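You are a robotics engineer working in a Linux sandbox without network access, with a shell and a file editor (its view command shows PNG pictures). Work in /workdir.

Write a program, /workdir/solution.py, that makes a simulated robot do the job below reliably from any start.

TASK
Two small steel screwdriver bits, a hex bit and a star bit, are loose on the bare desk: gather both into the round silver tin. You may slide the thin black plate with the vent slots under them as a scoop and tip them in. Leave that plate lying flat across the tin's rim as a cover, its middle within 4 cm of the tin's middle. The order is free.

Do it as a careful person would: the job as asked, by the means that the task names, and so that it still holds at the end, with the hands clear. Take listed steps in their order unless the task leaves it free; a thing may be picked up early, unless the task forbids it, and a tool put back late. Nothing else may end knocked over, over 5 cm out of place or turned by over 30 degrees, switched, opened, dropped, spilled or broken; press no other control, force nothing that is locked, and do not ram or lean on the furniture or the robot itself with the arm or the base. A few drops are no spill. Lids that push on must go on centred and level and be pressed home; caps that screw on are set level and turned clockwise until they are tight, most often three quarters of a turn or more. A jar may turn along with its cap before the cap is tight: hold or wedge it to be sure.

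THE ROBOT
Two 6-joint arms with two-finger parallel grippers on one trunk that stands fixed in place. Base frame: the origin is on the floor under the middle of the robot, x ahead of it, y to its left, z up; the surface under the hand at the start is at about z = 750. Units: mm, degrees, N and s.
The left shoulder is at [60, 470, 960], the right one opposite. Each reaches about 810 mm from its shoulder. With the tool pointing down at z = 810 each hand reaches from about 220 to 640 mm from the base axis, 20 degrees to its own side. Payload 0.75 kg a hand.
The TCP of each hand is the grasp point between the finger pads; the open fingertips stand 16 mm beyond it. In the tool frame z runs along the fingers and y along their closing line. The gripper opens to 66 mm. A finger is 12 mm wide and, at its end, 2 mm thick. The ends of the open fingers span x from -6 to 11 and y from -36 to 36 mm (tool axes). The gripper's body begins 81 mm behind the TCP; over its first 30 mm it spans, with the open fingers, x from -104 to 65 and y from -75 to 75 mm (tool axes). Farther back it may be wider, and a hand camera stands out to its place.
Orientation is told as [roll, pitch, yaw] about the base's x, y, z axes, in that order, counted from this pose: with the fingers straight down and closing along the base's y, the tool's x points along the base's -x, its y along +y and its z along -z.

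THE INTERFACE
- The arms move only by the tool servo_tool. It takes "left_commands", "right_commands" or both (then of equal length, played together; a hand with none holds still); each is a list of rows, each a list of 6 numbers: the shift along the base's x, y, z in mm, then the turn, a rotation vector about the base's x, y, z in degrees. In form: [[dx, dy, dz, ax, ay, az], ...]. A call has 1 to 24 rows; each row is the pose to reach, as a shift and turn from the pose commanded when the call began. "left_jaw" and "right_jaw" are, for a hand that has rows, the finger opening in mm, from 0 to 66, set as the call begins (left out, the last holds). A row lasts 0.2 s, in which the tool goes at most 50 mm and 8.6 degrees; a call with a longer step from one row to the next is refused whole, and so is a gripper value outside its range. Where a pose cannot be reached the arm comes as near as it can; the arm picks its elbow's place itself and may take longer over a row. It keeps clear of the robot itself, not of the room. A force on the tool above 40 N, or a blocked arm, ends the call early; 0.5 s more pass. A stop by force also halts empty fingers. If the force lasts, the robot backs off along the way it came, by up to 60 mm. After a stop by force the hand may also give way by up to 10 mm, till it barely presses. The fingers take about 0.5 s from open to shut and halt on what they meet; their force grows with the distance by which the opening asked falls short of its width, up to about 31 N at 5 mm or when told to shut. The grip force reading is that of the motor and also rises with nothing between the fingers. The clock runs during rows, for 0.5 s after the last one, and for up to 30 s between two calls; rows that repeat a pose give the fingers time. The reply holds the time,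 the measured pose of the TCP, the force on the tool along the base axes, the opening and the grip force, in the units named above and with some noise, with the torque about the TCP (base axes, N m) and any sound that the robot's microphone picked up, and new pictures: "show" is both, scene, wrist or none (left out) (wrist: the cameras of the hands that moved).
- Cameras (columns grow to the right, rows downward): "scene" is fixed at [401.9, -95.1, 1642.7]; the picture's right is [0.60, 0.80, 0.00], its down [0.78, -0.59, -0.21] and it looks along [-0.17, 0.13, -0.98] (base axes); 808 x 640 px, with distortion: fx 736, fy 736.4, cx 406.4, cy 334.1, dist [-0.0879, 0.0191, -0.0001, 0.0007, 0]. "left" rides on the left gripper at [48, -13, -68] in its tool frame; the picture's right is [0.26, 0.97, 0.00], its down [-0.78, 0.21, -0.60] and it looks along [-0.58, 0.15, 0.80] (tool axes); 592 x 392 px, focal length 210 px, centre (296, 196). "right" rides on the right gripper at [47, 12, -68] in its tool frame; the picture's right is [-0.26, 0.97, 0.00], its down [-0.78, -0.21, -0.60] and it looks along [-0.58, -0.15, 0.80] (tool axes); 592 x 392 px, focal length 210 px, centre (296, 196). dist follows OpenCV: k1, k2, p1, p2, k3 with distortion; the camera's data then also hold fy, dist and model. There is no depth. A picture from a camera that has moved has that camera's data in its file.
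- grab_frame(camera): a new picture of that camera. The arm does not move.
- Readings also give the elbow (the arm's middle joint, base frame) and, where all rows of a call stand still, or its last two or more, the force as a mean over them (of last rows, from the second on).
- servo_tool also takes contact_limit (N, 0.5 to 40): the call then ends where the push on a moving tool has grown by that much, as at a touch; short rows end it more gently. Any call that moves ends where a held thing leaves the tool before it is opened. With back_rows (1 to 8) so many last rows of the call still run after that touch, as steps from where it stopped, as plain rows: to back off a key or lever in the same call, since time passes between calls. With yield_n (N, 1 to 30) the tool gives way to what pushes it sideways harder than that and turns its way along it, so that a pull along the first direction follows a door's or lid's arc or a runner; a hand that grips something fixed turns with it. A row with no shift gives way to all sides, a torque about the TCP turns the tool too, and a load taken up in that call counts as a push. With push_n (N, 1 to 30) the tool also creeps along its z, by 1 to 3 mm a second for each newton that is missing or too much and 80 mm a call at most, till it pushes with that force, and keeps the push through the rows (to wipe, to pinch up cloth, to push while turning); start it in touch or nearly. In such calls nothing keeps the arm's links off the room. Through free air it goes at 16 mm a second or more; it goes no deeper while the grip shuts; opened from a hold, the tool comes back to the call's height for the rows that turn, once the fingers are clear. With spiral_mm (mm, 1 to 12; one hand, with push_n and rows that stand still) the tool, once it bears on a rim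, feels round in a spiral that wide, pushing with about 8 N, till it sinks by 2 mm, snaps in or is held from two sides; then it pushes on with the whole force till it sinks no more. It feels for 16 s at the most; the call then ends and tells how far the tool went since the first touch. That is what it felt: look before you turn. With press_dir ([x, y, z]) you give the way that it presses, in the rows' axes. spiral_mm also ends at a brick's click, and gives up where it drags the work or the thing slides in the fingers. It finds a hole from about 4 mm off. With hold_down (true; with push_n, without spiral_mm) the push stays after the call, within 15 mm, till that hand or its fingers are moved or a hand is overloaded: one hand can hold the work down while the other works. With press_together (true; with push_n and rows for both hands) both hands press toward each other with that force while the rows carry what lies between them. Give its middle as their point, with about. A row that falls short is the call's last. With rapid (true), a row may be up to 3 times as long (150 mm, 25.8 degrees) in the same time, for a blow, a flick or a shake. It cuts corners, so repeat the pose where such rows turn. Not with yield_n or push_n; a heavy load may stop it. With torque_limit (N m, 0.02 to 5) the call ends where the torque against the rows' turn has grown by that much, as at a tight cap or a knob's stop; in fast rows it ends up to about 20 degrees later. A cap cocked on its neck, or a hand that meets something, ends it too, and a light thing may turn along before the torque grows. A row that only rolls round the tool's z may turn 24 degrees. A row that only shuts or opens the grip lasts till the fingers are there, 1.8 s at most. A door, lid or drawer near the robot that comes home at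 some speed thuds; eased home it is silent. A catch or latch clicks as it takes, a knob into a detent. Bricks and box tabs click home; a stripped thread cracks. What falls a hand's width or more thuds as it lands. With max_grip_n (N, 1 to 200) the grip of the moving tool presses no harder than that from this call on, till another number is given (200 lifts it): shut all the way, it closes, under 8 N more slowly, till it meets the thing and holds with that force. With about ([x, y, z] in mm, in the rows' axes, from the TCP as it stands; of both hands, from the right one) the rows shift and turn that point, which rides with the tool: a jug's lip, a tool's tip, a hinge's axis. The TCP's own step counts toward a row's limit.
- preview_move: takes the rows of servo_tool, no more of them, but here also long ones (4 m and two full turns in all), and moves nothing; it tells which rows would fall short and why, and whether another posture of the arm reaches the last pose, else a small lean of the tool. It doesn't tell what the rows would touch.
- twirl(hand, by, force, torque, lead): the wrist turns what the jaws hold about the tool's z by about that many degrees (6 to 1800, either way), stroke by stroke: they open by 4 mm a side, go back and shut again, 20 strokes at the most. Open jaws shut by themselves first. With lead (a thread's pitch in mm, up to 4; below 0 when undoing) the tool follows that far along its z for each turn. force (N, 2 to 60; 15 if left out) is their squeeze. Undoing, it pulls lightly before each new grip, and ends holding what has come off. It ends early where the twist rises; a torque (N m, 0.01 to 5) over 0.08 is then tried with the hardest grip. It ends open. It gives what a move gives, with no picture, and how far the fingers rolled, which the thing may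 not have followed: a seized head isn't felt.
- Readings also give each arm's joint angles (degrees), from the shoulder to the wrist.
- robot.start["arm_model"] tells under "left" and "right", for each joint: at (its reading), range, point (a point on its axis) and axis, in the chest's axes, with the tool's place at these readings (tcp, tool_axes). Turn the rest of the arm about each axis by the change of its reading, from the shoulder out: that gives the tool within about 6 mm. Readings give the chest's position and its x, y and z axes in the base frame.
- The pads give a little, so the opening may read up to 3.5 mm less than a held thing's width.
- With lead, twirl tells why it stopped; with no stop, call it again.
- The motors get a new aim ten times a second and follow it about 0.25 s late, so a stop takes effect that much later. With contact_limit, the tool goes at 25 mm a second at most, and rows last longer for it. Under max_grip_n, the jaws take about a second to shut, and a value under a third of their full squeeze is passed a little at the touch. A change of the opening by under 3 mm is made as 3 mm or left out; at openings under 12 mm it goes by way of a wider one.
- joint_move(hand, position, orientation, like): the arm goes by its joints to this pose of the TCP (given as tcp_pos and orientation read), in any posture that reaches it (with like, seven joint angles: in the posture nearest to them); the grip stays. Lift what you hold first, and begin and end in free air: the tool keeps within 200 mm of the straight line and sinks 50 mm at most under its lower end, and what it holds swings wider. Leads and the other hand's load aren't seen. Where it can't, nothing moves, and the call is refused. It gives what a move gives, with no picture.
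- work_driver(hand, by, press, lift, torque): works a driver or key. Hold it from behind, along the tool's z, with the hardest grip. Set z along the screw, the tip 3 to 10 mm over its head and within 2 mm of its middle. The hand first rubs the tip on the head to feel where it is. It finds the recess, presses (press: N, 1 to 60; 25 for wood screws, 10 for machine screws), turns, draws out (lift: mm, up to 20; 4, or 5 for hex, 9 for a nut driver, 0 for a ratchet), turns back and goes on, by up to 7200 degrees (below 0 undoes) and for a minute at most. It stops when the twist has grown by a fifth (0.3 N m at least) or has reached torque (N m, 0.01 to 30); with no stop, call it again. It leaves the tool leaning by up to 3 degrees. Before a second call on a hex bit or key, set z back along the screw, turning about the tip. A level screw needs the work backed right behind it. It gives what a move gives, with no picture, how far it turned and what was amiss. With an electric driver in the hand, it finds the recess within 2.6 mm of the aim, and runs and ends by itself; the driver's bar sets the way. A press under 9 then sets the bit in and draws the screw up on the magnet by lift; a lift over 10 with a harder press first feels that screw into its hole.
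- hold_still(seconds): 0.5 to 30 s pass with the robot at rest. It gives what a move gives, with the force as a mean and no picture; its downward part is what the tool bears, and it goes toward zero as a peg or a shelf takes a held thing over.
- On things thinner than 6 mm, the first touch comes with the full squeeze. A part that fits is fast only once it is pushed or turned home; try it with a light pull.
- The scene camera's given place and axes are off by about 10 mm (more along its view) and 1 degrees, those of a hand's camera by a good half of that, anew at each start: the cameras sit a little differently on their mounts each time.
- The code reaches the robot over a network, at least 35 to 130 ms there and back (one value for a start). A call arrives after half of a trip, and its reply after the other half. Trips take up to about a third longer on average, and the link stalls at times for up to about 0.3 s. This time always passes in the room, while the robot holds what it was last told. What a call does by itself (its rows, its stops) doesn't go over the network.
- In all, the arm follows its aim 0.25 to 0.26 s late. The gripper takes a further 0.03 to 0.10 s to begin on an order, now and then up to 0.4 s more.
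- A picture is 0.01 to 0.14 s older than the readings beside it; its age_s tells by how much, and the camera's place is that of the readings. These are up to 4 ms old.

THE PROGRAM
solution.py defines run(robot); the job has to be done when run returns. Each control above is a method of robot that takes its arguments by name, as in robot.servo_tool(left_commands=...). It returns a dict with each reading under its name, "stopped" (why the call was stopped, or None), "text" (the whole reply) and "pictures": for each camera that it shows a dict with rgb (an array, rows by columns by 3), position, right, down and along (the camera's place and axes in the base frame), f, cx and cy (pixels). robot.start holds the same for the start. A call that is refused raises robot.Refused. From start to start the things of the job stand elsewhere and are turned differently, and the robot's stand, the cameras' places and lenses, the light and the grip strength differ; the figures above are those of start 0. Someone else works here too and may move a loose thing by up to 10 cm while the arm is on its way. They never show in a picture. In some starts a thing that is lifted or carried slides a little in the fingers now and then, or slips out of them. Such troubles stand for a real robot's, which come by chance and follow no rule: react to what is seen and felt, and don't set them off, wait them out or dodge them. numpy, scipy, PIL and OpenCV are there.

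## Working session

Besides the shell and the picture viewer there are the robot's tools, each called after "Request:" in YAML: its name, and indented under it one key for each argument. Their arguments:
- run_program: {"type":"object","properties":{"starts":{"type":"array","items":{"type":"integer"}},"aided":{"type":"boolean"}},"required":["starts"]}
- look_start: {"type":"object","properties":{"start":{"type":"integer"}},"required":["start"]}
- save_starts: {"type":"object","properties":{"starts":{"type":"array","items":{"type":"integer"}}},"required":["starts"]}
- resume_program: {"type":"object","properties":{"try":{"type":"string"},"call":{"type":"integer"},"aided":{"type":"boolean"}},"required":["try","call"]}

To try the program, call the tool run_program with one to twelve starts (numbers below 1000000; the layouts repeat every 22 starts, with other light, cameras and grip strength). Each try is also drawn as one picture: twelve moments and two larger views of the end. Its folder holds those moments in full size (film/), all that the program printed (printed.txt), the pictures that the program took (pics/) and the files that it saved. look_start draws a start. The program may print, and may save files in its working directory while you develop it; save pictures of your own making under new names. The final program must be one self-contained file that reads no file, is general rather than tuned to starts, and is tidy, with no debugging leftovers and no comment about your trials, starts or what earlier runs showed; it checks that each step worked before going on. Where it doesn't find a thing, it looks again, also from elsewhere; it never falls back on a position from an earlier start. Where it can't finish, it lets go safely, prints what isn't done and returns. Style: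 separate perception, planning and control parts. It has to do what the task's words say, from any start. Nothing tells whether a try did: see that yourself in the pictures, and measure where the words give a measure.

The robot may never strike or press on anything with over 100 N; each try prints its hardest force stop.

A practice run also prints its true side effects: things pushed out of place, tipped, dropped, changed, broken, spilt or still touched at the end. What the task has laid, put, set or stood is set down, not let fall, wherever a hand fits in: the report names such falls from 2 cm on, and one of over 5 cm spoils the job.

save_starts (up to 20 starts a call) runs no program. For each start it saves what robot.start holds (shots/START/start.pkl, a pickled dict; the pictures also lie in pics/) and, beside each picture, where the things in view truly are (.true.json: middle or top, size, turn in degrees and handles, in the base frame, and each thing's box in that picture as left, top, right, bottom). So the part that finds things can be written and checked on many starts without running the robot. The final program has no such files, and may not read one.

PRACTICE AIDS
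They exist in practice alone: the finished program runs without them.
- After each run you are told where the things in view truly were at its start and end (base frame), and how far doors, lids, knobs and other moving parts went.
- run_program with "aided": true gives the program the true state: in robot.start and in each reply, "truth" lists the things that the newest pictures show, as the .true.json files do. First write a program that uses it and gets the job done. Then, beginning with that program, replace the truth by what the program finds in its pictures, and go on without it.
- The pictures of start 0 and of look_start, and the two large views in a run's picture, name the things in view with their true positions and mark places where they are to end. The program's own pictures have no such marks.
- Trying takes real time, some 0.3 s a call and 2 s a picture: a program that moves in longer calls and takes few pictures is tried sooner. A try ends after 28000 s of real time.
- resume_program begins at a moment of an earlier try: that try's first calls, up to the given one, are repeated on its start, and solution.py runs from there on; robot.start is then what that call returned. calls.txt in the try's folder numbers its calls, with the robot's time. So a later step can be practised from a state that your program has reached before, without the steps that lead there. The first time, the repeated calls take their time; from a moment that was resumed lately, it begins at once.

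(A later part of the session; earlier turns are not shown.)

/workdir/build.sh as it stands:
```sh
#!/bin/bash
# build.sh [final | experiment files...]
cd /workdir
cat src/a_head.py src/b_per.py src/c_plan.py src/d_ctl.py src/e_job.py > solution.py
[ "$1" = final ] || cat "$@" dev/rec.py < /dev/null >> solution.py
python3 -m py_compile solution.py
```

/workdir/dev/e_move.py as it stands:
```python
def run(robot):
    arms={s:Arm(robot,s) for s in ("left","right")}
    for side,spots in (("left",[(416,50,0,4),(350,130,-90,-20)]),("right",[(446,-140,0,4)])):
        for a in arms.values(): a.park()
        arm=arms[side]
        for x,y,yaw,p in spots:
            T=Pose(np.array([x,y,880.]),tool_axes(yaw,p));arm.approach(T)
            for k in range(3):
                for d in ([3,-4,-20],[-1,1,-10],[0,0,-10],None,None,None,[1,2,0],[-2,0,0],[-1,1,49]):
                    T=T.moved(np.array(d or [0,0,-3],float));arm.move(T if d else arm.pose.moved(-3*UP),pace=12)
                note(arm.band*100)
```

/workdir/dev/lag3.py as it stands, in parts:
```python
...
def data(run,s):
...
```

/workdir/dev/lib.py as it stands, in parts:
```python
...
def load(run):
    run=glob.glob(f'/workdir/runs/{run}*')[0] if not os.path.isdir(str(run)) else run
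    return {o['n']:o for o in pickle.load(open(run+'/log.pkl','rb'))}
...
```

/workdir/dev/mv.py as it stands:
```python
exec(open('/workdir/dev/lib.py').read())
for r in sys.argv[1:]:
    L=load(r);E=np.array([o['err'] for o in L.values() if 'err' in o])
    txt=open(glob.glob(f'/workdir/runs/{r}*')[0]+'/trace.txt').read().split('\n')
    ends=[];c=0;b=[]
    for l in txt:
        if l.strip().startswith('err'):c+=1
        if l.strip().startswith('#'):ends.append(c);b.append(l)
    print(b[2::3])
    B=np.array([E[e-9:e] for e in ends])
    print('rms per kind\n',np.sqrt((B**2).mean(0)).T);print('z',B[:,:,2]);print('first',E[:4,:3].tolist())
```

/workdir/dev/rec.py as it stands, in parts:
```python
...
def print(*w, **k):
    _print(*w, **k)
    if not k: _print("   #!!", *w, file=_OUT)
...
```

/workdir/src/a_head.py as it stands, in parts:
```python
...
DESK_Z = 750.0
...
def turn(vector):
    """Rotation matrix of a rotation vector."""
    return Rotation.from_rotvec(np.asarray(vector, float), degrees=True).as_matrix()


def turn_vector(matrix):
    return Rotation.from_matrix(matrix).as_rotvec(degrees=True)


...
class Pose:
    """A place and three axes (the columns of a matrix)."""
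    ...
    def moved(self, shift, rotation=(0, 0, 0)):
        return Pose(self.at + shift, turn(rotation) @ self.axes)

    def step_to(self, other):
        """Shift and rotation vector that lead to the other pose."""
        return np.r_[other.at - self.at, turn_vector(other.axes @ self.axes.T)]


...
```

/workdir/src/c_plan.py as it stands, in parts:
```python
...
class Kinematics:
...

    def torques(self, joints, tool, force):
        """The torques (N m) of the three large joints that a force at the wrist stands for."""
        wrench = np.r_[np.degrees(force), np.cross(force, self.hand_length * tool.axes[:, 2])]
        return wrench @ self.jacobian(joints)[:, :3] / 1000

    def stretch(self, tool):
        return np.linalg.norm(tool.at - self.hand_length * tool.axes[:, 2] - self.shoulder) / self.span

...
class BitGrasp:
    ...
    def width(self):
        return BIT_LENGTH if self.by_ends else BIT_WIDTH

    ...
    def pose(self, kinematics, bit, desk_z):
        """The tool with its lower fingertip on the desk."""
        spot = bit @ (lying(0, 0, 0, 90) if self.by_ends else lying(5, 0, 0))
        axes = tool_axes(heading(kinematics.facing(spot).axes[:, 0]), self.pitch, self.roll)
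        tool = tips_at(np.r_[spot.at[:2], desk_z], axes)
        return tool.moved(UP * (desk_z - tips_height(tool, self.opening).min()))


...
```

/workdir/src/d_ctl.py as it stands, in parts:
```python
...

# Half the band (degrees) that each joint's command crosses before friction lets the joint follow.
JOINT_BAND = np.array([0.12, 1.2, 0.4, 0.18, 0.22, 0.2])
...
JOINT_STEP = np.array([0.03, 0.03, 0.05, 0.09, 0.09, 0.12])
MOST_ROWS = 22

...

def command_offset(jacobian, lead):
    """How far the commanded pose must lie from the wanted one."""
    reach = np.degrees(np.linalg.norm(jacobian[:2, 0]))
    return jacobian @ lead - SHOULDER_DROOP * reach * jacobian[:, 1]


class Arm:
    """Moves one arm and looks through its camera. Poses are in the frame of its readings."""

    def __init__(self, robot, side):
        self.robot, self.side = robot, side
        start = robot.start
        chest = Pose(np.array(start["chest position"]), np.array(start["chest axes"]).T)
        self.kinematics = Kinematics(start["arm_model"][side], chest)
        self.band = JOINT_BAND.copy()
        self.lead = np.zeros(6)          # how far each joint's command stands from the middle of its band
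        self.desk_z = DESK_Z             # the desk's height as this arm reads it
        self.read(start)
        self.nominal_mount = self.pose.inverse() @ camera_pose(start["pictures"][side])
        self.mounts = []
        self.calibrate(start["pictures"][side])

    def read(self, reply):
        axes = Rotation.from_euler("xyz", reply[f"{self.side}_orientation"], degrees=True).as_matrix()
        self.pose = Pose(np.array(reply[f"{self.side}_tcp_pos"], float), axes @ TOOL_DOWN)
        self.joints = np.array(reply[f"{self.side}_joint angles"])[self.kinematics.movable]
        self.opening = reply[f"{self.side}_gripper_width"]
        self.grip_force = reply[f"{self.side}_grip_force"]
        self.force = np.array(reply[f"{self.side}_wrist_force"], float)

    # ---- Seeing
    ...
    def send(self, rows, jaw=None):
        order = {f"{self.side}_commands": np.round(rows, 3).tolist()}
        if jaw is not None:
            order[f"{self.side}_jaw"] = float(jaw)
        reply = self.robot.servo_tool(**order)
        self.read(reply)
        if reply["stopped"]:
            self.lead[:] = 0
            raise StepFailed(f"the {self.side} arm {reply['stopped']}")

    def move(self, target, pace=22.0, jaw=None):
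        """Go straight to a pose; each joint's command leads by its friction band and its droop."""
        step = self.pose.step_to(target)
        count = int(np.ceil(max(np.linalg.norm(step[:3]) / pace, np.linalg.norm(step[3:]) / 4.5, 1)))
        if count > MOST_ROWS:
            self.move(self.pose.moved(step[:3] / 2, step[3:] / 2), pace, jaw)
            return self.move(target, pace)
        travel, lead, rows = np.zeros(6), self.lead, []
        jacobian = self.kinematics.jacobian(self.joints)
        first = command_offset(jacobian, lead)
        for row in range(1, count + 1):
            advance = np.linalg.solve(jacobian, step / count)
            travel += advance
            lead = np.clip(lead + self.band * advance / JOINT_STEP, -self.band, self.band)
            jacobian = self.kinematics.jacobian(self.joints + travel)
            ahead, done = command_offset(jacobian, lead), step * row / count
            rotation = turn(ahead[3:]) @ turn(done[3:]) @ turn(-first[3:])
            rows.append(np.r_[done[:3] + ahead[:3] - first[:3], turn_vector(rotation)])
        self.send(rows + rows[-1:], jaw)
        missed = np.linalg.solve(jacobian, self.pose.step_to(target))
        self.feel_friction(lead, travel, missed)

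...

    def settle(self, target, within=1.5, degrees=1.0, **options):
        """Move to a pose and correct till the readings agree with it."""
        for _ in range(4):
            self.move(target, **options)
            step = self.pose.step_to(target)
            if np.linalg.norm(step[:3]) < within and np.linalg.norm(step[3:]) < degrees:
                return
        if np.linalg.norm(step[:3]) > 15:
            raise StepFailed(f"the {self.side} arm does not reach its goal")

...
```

Request:
run_program:
  starts: [1]
  aided: true

```text
start 1: the program ran to its end; ended at 118 s after 91 calls; force stops 0; side effects: none; picture: runs/008_start1/film.png
truly, at the start (base frame, mm): hex bit middle [446.0, -140.0, 752.0], turned -90.0 degrees; screw tin middle [391.0, -50.0, 764.0], turned 45.0 degrees; star bit middle [416.0, 50.0, 752.0], turned -90.0 degrees; memory cover middle [350.0, 130.0, 751.0], turned -90.0 degrees; stickered netbook right touchpad button middle [459.0, 181.0, 775.0], slid to -0.0 (shut 0.0, open 1.0); stickered netbook left touchpad button middle [452.0, 221.0, 775.0], slid to -0.0 (shut 0.0, open 1.0); rubber pad middle [403.0, -22.0, 753.0], turned 131.0 degrees; stickered netbook lid middle [548.0, 218.0, 782.0], turned to -0.0 degrees (shut 0.0, open 115.0); dusting brush middle [418.0, -231.0, 756.0], turned 23.0 degrees; stickered netbook top cover middle [543.0, 217.0, 765.0], turned -80.0 degrees; stickered netbook middle [555.0, 219.0, 762.0], turned -80.0 degrees; toothbrush middle [442.0, -283.0, 756.0], turned 21.0 degrees; plain netbook right touchpad button middle [304.0, 393.0, 775.0], slid to -0.0 (shut 0.0, open 1.0); plain netbook left touchpad button middle [285.0, 428.0, 775.0], slid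 to -0.0 (shut 0.0, open 1.0); long flat screwdriver middle [484.0, -316.0, 763.0], turned 30.0 degrees; plain netbook top cover middle [365.0, 449.0, 765.0], turned -61.0 degrees
truly, at the end (base frame, mm): hex bit middle [446.0, -140.0, 752.0], turned -90.0 degrees; screw tin middle [391.0, -50.0, 764.0], turned 45.0 degrees; star bit middle [416.0, 50.0, 752.0], turned -90.0 degrees; memory cover middle [350.0, 130.0, 751.0], turned -90.0 degrees; dusting brush middle [418.0, -231.0, 756.0], turned 23.0 degrees; case screw middle [422.0, -50.0, 753.0], turned 57.0 degrees; case screw middle [405.0, -30.0, 753.0], turned 16.0 degrees; rubber pad middle [403.0, -22.0, 753.0], turned 131.0 degrees; toothbrush middle [442.0, -283.0, 756.0], turned 21.0 degrees; long flat screwdriver middle [484.0, -316.0, 763.0], turned 30.0 degrees; charging plug middle [636.0, -210.0, 756.0], turned 8.0 degrees; plain netbook left touchpad button middle [285.0, 428.0, 775.0], slid to -0.0 (shut 0.0, open 1.0); plain netbook right touchpad button middle [304.0, 393.0, 775.0], slid to -0.0 (shut 0.0, open 1.0); plain netbook top cover middle [365.0, 449.0, 765.0], turned -61.0 degrees; plain netbook middle [370.0, 452.0, 761.0], turned -61.0 degrees; power supply switch middle [771.0, -147.0, 837.0], turned to -12.0 degrees (shut -12.0, open 12.0)
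truly, parts that move: stickered netbook right touchpad button slides from 0 (shut) to 1 (open) mm: -0 at the start, -0 to -0 on the way, -0 at the end; stickered netbook left touchpad button slides from 0 (shut) to 1 (open) mm: -0 at the start, -0 to -0 on the way, -0 at the end; stickered netbook lid turns from 0 (shut) to 115 (open) degrees: -0 at the start, -0 to -0 on the way, -0 at the end; plain netbook right touchpad button slides from 0 (shut) to 1 (open) mm: -0 at the start, -0 to -0 on the way, -0 at the end; plain netbook left touchpad button slides from 0 (shut) to 1 (open) mm: -0 at the start, -0 to -0 on the way, -0 at the end; plain netbook lid turns from 0 (shut) to 115 (open) degrees: 134.3 at the start, 134.3 to 134.3 on the way, 134.3 at the end; power supply switch turns from -12 (shut) to 12 (open) degrees: -12 at the start, -12 to -12 on the way, -12 at the end; voltage dial turns from 0 (shut) to 240 (open) degrees: 0 at the start, 0 to 0 on the way, 0 at the end
```

```bash
cd /workdir && python3 dev/mv.py 008_start1
```

```text
['   # [  8.5 170.6  52.7  18.   22.   20. ]', '   # [  5.7 119.   48.2  18.   22.   20. ]', '   # [ 6.1 92.  41.4 18.  22.  20. ]']
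rms per kind
 [[1.6 0.7 1.7 1.4 1.  1.6 1.7 1.4 0.9]
 [1.3 1.  1.2 1.4 1.1 1.7 1.5 1.3 1.8]
 [5.1 2.1 4.4 4.3 3.4 4.  2.9 3.7 4.4]
 [0.4 0.3 0.3 0.4 0.4 0.4 0.5 0.3 0.5]
 [0.5 0.3 0.4 0.5 0.3 0.4 0.4 0.4 0.4]
 [0.2 0.2 0.1 0.1 0.1 0.1 0.2 0.2 0.2]]
z [[-0.1  0.7  1.5 -3.9 -1.4  0.1 -5.  -6.7 -6.9]
 [-2.7  2.5 -1.4 -0.3  0.  -0.3 -0.7 -2.3 -3.6]
 [-5.   1.5 -3.7 -5.4 -4.6 -5.8 -2.5 -5.  -4.3]
 [-7.7  2.2 -8.3 -7.8 -7.  -7.2 -0.8 -0.8  2.6]
 [-7.9 -0.7 -7.5 -7.  -4.7 -7.2  2.5  0.6 -2.1]
 [-7.4 -3.8 -5.5 -3.1 -3.1 -2.4 -5.7 -3.5 -3.5]
 [-0.5 -3.   1.2  1.2 -0.5  0.   0.1 -3.2 -4.2]
 [-2.6  0.7  0.5  0.3 -0.1  0.1  0.4 -5.  -5.9]
 [-4.1  1.1  0.2 -0.4  0.5  0.8  2.2  0.1 -4.5]]
first [[-0.09399999999999409, -1.1730400000000145, 0.5], [-0.10599999999999454, 1.6269599999999969, 0.20000000000004547], [-1.5, 4.0, -2.8999999999999773], [0.6000000000000227, -0.7999999999999972, -1.2000000000000455]]
```

```bash
cd /workdir && cat > /tmp/a.py <<'E'
import sys;sys.path.insert(0,'/workdir/dev');sys.argv=['',200]
from lag3 import *
D,ik,kin,R0=data('/workdir/runs/008_start1','left');x=np.array([-0.43,0.29,7.7,0.98,-0.75,0]);q0=D[0]['q']
L={o['n']:o for o in pickle.load(open('/workdir/runs/008_start1/log.pkl','rb'))}
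for d in D[1:48]:
    lag=ik(Pose(d['C'].at+x[:3],d['C'].axes@turn(x[3:6])),d['q'])-d['q'];o=L[d['n']]
    print(d['n'],'dq',(d['q']-q0)[[0,1,2,4]],'lag',lag[[0,1,2,4]],'felt',-d['tau'][:3]*[.27,.4,.22],'ez %.1f'%o['err'][2],len(o['args']['left_commands']));q0=d['q']
print(L[10]['text'])
E
python3 /tmp/a.py | cut -c1-140 | grep -v '^right\|^chest'
```

```text
3 dq [22.76 79.85 -83.59  8.12] lag [ 0.14 -0.27 -0.82  0.03] felt [ 0.04  0.88 -0.33] ez -2.9 20
4 dq [ 0.18  1.33  4.81 -7.15] lag [ 0.26 -0.66  0.83 -0.90] felt [-0.05  1.06  0.39] ez -1.2 3
5 dq [ 0.37  1.60  0.58 -2.69] lag [ 0.13 -0.72  0.42 -0.46] felt [ 0.05  0.91  0.39] ez -0.1 3
6 dq [-0.23  0.05  1.72 -1.76] lag [-0.03 -0.48  0.12 -0.10] felt [-0.05  0.81  0.22] ez 0.7 2
7 dq [-0.02  0.72  0.42 -0.70] lag [-0.08 -0.38  0.30 -0.44] felt [-0.08  1.05  0.44] ez 1.5 2
8 dq [-0.00  0.41  0.58 -0.85] lag [-0.08 -0.60 -0.19 -0.01] felt [-0.06  0.49  0.38] ez -3.9 2
9 dq [-0.02  0.35  0.20 -0.40] lag [-0.06 -0.29 -0.16 -0.02] felt [ 0.08  0.93  0.19] ez -1.4 2
10 dq [-0.02  0.25  0.09 -0.34] lag [-0.04 -0.34  0.08 -0.08] felt [-0.08  0.91  0.42] ez 0.1 2
11 dq [-0.09  0.01  0.24 -0.02] lag [-0.12 -2.89 -0.20 -0.13] felt [-0.04 -1.55 -0.19] ez -5.0 2
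12 dq [ 0.01 -0.61  1.53 -0.73] lag [ 0.08 -2.73 -0.11  0.02] felt [ 0.01 -1.59  0.13] ez -6.7 2
13 dq [ 0.05 -2.69 -4.39  7.27] lag [ 0.17 -3.13 -0.46  0.10] felt [ 0.01 -1.70 -0.55] ez -6.9 6
14 dq [ 0.20  1.80 -0.40 -2.29] lag [ 0.10 -0.38 -0.18 -0.28] felt [-0.01  1.01 -0.06] ez -2.7 3
15 dq [-0.02 -0.01  0.93 -1.39] lag [-0.08 -1.54  0.72 -0.43] felt [-0.21  0.00  0.35] ez 2.5 2
16 dq [-0.02  0.52  1.73 -1.79] lag [-0.04 -0.37  0.35 -0.26] felt [-0.06  1.10  0.42] ez -1.4 3
17 dq [ 0.01  0.21  0.24 -0.45] lag [-0.05 -0.39  0.34 -0.23] felt [-0.17  0.96  0.41] ez -0.3 2
18 dq [-0.01  0.18  0.25 -0.42] lag [ 0.05 -0.38  0.30 -0.21] felt [-0.12  1.13  0.46] ez 0.0 2
19 dq [ 0.02  0.19  0.29 -0.48] lag [ 0.05 -0.36  0.22 -0.14] felt [ 0.03  0.85  0.35] ez -0.3 2
20 dq [-0.26  0.04 -0.34  0.16] lag [-0.13 -2.54 -0.90  0.25] felt [-0.16 -1.16 -0.48] ez -0.7 2
21 dq [ 0.08  0.05  0.22 -0.09] lag [ 0.12 -3.22  0.90 -0.33] felt [ 0.09 -1.49  0.30] ez -2.3 2
22 dq [-0.01 -3.41 -2.77  6.81] lag [ 0.14 -3.22 -0.07 -0.25] felt [-0.04 -1.65 -0.52] ez -3.6 6
23 dq [ 0.17  2.22 -0.10 -2.42] lag [ 0.15 -0.38 -0.39 -0.57] felt [ 0.02  1.02 -0.32] ez -5.0 3
24 dq [-0.03  0.07  0.53 -1.38] lag [-0.03 -0.80  0.82 -0.71] felt [-0.07  0.69  0.37] ez 1.5 2
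25 dq [-0.07  0.49  2.04 -2.10] lag [-0.04 -0.24  0.09 -0.15] felt [-0.19  0.73  0.33] ez -3.7 2
26 dq [-0.04  0.83  0.07 -0.32] lag [ 0.11 -0.39  0.34 -0.24] felt [-0.02  1.00  0.29] ez -5.4 2
27 dq [ 0.02  0.38  0.78 -0.53] lag [ 0.10 -0.16  0.01 -0.10] felt [ 0.06  0.86  0.41] ez -4.6 2
28 dq [ 0.01  0.80  0.24 -0.26] lag [ 0.09 -0.37 -0.07 -0.23] felt [ 0.03  1.02  0.01] ez -5.8 2
29 dq [-0.01 -0.66 -2.17  1.06] lag [-0.22 -3.53  0.30 -0.44] felt [-0.09 -1.62 -0.52] ez -2.5 3
30 dq [-0.05 -1.24  2.92 -1.63] lag [-0.20 -3.31  0.68 -0.48] felt [-0.17 -2.09  0.20] ez -5.0 2
31 dq [-0.03 -2.97 -4.05  6.93] lag [ 0.01 -3.21 -0.44  0.17] felt [ 0.05 -1.76 -0.55] ez -4.3 6
32 dq [-5.41 -35.18 52.59 -32.90] lag [ 0.01 -2.36  0.41 -0.50] felt [-0.03 -1.39  0.43] ez 3.0 22
33 dq [ 0.01  4.78  3.05 -6.94] lag [ 0.01  0.03  0.38 -0.45] felt [ 0.02  0.79  0.41] ez -4.7 3
34 dq [-0.04 -0.68 -0.25  0.18] lag [ 0.04 -2.35 -0.33 -0.37] felt [ 0.04 -1.42 -0.43] ez 1.9 2
35 dq [ 0.10  4.03  0.06 -2.54] lag [ 0.12 -0.28  0.72 -0.70] felt [-0.02  0.85  0.47] ez -7.7 3
36 dq [ 0.11 -0.42  1.03 -2.09] lag [ 0.11 -2.47  0.57 -0.51] felt [ 0.03 -1.49  0.39] ez 2.2 2
37 dq [-0.01  2.15  1.08 -2.01] lag [-0.06 -0.03 -0.06  0.15] felt [ 0.16  0.77  0.23] ez -8.3 3
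38 dq [-0.12  1.27  0.31 -0.09] lag [-0.01 -0.04  0.02 -0.19] felt [-0.01  0.68  0.30] ez -7.8 2
39 dq [-0.01  1.31  0.01 -0.23] lag [ 0.00 -0.19  0.20 -0.39] felt [-0.00  0.74  0.19] ez -7.0 2
40 dq [-0.02  1.11  0.46 -0.51] lag [ 0.03 -0.06  0.09 -0.30] felt [ 0.01  0.71  0.10] ez -7.2 2
41 dq [-0.04 -3.38 -0.87  0.81] lag [-0.17 -2.27 -0.53 -0.45] felt [-0.13 -1.48 -0.61] ez -0.8 4
42 dq [ 0.01 -0.38  0.69 -1.11] lag [-0.04 -2.19  0.35 -0.55] felt [-0.08 -1.39  0.42] ez -0.8 2
43 dq [-0.01 -5.85 -2.66  7.52] lag [ 0.01 -2.15 -0.75 -0.03] felt [ 0.04 -1.29 -0.54] ez 2.6 6
44 dq [-0.00  4.20  0.09 -2.78] lag [ 0.20 -0.25  0.41 -0.23] felt [ 0.02  0.86  0.23] ez -7.9 3
45 dq [ 0.16 -0.13  0.89 -1.02] lag [ 0.23 -2.53  0.65 -0.62] felt [ 0.00 -1.47  0.42] ez -0.7 2
46 dq [ 0.02  2.00  0.60 -2.18] lag [ 0.16 -0.40  0.51 -0.38] felt [ 0.05  0.62  0.23] ez -7.5 2
47 dq [ 0.03  1.14  0.30 -0.40] lag [ 0.13 -0.33  0.48 -0.42] felt [-0.06  0.82  0.26] ez -7.0 2
48 dq [ 0.01  0.92  0.20 -0.50] lag [ 0.11 -0.25  0.49 -0.35] felt [ 0.15  0.67  0.21] ez -4.7 2
49 dq [-0.01  1.13  0.38 -0.32] lag [ 0.05 -0.07  0.42 -0.45] felt [ 0.08  0.82  0.47] ez -7.2 2
time: 18.9
left_tcp_pos: [417.7, 48.4, 827.3]
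left_orientation: [0.4, 4.2, 0.3]
left_wrist_force: [4.9, -6.4, 5.5]
left_ft_torque: [0.18, 0.23, 0.01]
left_gripper_width: 66.0
left_grip_force: 0.1
left_joint angles: [48.7, 51.7, 0.0, 52.3, 2.9, 79.1, 48.2]
left_elbow: [239.9, 264.8, 1099.1]
left joints allow a turn about the tool's z of: [220.0, -120.0]
```

```bash
cd /workdir && python3 - <<'E'
p='src/d_ctl.py';s=open(p).read()
a=s.index('# Half the band');b=s.index('MOST_ROWS')
s=s[:a]+'''# Half the band (degrees) that each joint's command crosses before friction lets the joint follow,
# and the least turn for which that is worth doing. The shoulder's band and droop grow with the reach.
JOINT_BAND = np.array([0.09, 1.2, 0.33, 0.17, 0.22, 0.2])
JOINT_STEP = np.array([0.04, 0.08, 0.1, 0.12, 0.12, 0.15])
SHOULDER_DROOP, USUAL_REACH = 1.4, 500.0
'''+s[b:]
a=s.index('def command_offset');b=s.index('class Arm:')
s=s[:a]+s[b:]
s=s.replace('''        self.band = JOINT_BAND.copy()
        self.lead = np.zeros(6)          # how far each joint's command stands from the middle of its band
''','''        self.band = JOINT_BAND.copy()
        self.play = np.zeros(6)          # where each joint's command stands in its band, -1 to 1
''')
s=s.replace("            self.lead[:] = 0\n","")
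s=s.replace('''        self.force = np.array(reply[f"{self.side}_wrist_force"], float)
''','')
a=s.index('    def move(self');b=s.index('    def settle(')
s=s[:a]+'''    def lead(self, jacobian, play):
        """How far the commanded pose must lie from the wanted one."""
        angles = self.band * play
        angles[1] = (angles[1] - SHOULDER_DROOP) * np.degrees(np.linalg.norm(jacobian[:2, 0])) / USUAL_REACH
        return jacobian @ angles

    def move(self, target, pace=22.0, jaw=None):
        """Go straight to a pose; each joint's command leads by its friction band and its droop."""
        step = self.pose.step_to(target)
        count = int(np.ceil(max(np.linalg.norm(step[:3]) / pace, np.linalg.norm(step[3:]) / 4.5, 1)))
        if count > MOST_ROWS:
            self.move(self.pose.moved(step[:3] / 2, step[3:] / 2), pace, jaw)
            return self.move(target, pace)
        travel, play, rows = np.zeros(6), self.play, []
        jacobian = self.kinematics.jacobian(self.joints)
        first = self.lead(jacobian, play)
        for row in range(1, count + 1):
            advance = np.linalg.solve(jacobian, step / count)
            travel += advance
            play = np.clip(play + advance / JOINT_STEP, -1, 1)
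            jacobian = self.kinematics.jacobian(self.joints + travel)
            lead, done = self.lead(jacobian, play), step * row / count
            rotation = turn(lead[3:]) @ turn(done[3:]) @ turn(-first[3:])
            rows.append(np.r_[done[:3] + lead[:3] - first[:3], turn_vector(rotation)])
        self.send(rows + rows[-1:], jaw)
        self.reckon_play(play, travel, np.linalg.solve(jacobian, self.pose.step_to(target)))

    def reckon_play(self, play, travel, missed):
        """A joint that followed its command is at the edge of its band; turning back shows the band's width."""
        way = np.sign(play)
        followed = way * (travel - missed) > JOINT_STEP
        if followed[1] and play[1] == -1 and self.play[1] == 1 and np.abs(travel).max() < 12 and not self.pressing:
            self.band[1] += 0.3 * np.clip(-missed[1], -0.5, 0.5)
        self.play = np.where(followed, way, np.clip(play + missed / self.band, -1, 1))
        self.pressing = False

'''+s[b:]
s=s.replace("        self.desk_z = DESK_Z ","        self.pressing = False\n        self.desk_z = DESK_Z ")
open(p,'w').write(s)
p='src/c_plan.py';s=open(p).read()
a=s.index('    def torques(');b=s.index('    def stretch(')
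s=s[:a]+s[b:]
open(p,'w').write(s)
E
sed -i 's/\[0,0,-3\]/[0,0,-2]/; s/-3\*UP/-2*UP/; s/\[-1,1,49\]/[-1,1,46]/' dev/e_move.py; ./build.sh dev/e_move.py
```

```text
(no output)
```

Request:
run_program:
  starts: [1]
  aided: true

```text
start 1: the program ran to its end; ended at 114 s after 90 calls; force stops 0; side effects: none; picture: runs/009_start1/film.png
truly, at the start (base frame, mm): hex bit middle [446.0, -140.0, 752.0], turned -90.0 degrees; screw tin middle [391.0, -50.0, 764.0], turned 45.0 degrees; star bit middle [416.0, 50.0, 752.0], turned -90.0 degrees; memory cover middle [350.0, 130.0, 751.0], turned -90.0 degrees; stickered netbook right touchpad button middle [459.0, 181.0, 775.0], slid to -0.0 (shut 0.0, open 1.0); stickered netbook left touchpad button middle [452.0, 221.0, 775.0], slid to -0.0 (shut 0.0, open 1.0); rubber pad middle [403.0, -22.0, 753.0], turned 131.0 degrees; stickered netbook lid middle [548.0, 218.0, 782.0], turned to -0.0 degrees (shut 0.0, open 115.0); dusting brush middle [418.0, -231.0, 756.0], turned 23.0 degrees; stickered netbook top cover middle [543.0, 217.0, 765.0], turned -80.0 degrees; stickered netbook middle [555.0, 219.0, 762.0], turned -80.0 degrees; toothbrush middle [442.0, -283.0, 756.0], turned 21.0 degrees; plain netbook right touchpad button middle [304.0, 393.0, 775.0], slid to -0.0 (shut 0.0, open 1.0); plain netbook left touchpad button middle [285.0, 428.0, 775.0], slid to -0.0 (shut 0.0, open 1.0); long flat screwdriver middle [484.0, -316.0, 763.0], turned 30.0 degrees; plain netbook top cover middle [365.0, 449.0, 765.0], turned -61.0 degrees
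truly, at the end (base frame, mm): hex bit middle [446.0, -140.0, 752.0], turned -90.0 degrees; screw tin middle [391.0, -50.0, 764.0], turned 45.0 degrees; star bit middle [416.0, 50.0, 752.0], turned -90.0 degrees; memory cover middle [350.0, 130.0, 751.0], turned -90.0 degrees; dusting brush middle [418.0, -231.0, 756.0], turned 23.0 degrees; case screw middle [405.0, -30.0, 753.0], turned 16.0 degrees; rubber pad middle [403.0, -22.0, 753.0], turned 131.0 degrees; toothbrush middle [442.0, -283.0, 756.0], turned 21.0 degrees; long flat screwdriver middle [484.0, -316.0, 763.0], turned 30.0 degrees; charging plug middle [636.0, -210.0, 756.0], turned 8.0 degrees; plain netbook left touchpad button middle [285.0, 428.0, 775.0], slid to -0.0 (shut 0.0, open 1.0); plain netbook right touchpad button middle [304.0, 393.0, 775.0], slid to -0.0 (shut 0.0, open 1.0); plain netbook top cover middle [365.0, 449.0, 765.0], turned -61.0 degrees; plain netbook middle [370.0, 452.0, 761.0], turned -61.0 degrees; power supply switch middle [771.0, -147.0, 837.0], turned to -12.0 degrees (shut -12.0, open 12.0); voltage dial middle [773.0, -222.0, 842.0], turned to 0.0 degrees (shut 0.0, open 240.0)
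truly, parts that move: stickered netbook right touchpad button slides from 0 (shut) to 1 (open) mm: -0 at the start, -0 to -0 on the way, -0 at the end; stickered netbook left touchpad button slides from 0 (shut) to 1 (open) mm: -0 at the start, -0 to -0 on the way, -0 at the end; stickered netbook lid turns from 0 (shut) to 115 (open) degrees: -0 at the start, -0 to -0 on the way, -0 at the end; plain netbook right touchpad button slides from 0 (shut) to 1 (open) mm: -0 at the start, -0 to -0 on the way, -0 at the end; plain netbook left touchpad button slides from 0 (shut) to 1 (open) mm: -0 at the start, -0 to -0 on the way, -0 at the end; plain netbook lid turns from 0 (shut) to 115 (open) degrees: 134.3 at the start, 134.3 to 134.3 on the way, 134.3 at the end; power supply switch turns from -12 (shut) to 12 (open) degrees: -12 at the start, -12 to -12 on the way, -12 at the end; voltage dial turns from 0 (shut) to 240 (open) degrees: 0 at the start, 0 to 0 on the way, 0 at the end
```

```bash
cd /workdir && python3 dev/mv.py 009_start1
```

```text
['   # [  9. 120.  33.  17.  22.  20.]', '   # [  9. 122.  33.  17.  22.  20.]', '   # [  9.  119.4  33.   17.   22.   20. ]']
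rms per kind
 [[0.6 1.2 0.9 0.2 0.4 0.2 0.8 1.2 1.4]
 [0.9 1.3 0.8 0.4 0.3 0.2 0.9 0.6 1.9]
 [1.7 1.2 1.  0.6 0.9 0.9 0.9 1.1 3. ]
 [0.4 0.2 0.1 0.1 0.1 0.1 0.1 0.2 0.4]
 [0.3 0.3 0.2 0.2 0.1 0.1 0.3 0.2 0.3]
 [0.1 0.3 0.2 0.1 0.1 0.1 0.2 0.2 0.2]]
z [[-2.5 -0.3  1.7  1.2 -1.9  0.5 -1.2  2.  -2. ]
 [ 1.1  0.2  1.6 -0.4  0.  -0.2 -1.  -1.5  0.9]
 [ 1.7 -0.9 -1.   0.1  1.7 -1.8 -1.1  1.9 -2.1]
 [-2.4  2.  -0.4 -0.1 -0.4  1.2 -0.9 -0.2 -1.7]
 [ 1.   1.  -0.2 -0.7  0.1 -0.1 -1.5  0.3 -1. ]
 [ 0.5  0.   0.5  0.   0.  -0.4  0.2  0.5 -3. ]
 [ 0.  -2.2  1.1  0.3  1.   1.1 -0.8 -0.5  2. ]
 [-1.5 -0.2 -0.5 -0.4 -0.2  0.9  0.4 -0.4 -0.2]
 [-2.6  1.6  1.  -1.2  0.3 -0.3  0.4  0.9  7.5]]
first [[1.1059999999999945, -0.7730400000000373, -1.1000000000000227], [0.6940000000000168, 1.4269599999999514, -1.8999999999999773], [-1.6000000000000227, 2.200000000000003, -4.7000000000000455], [0.0, -1.1000000000000014, 2.2999999999999545]]
```

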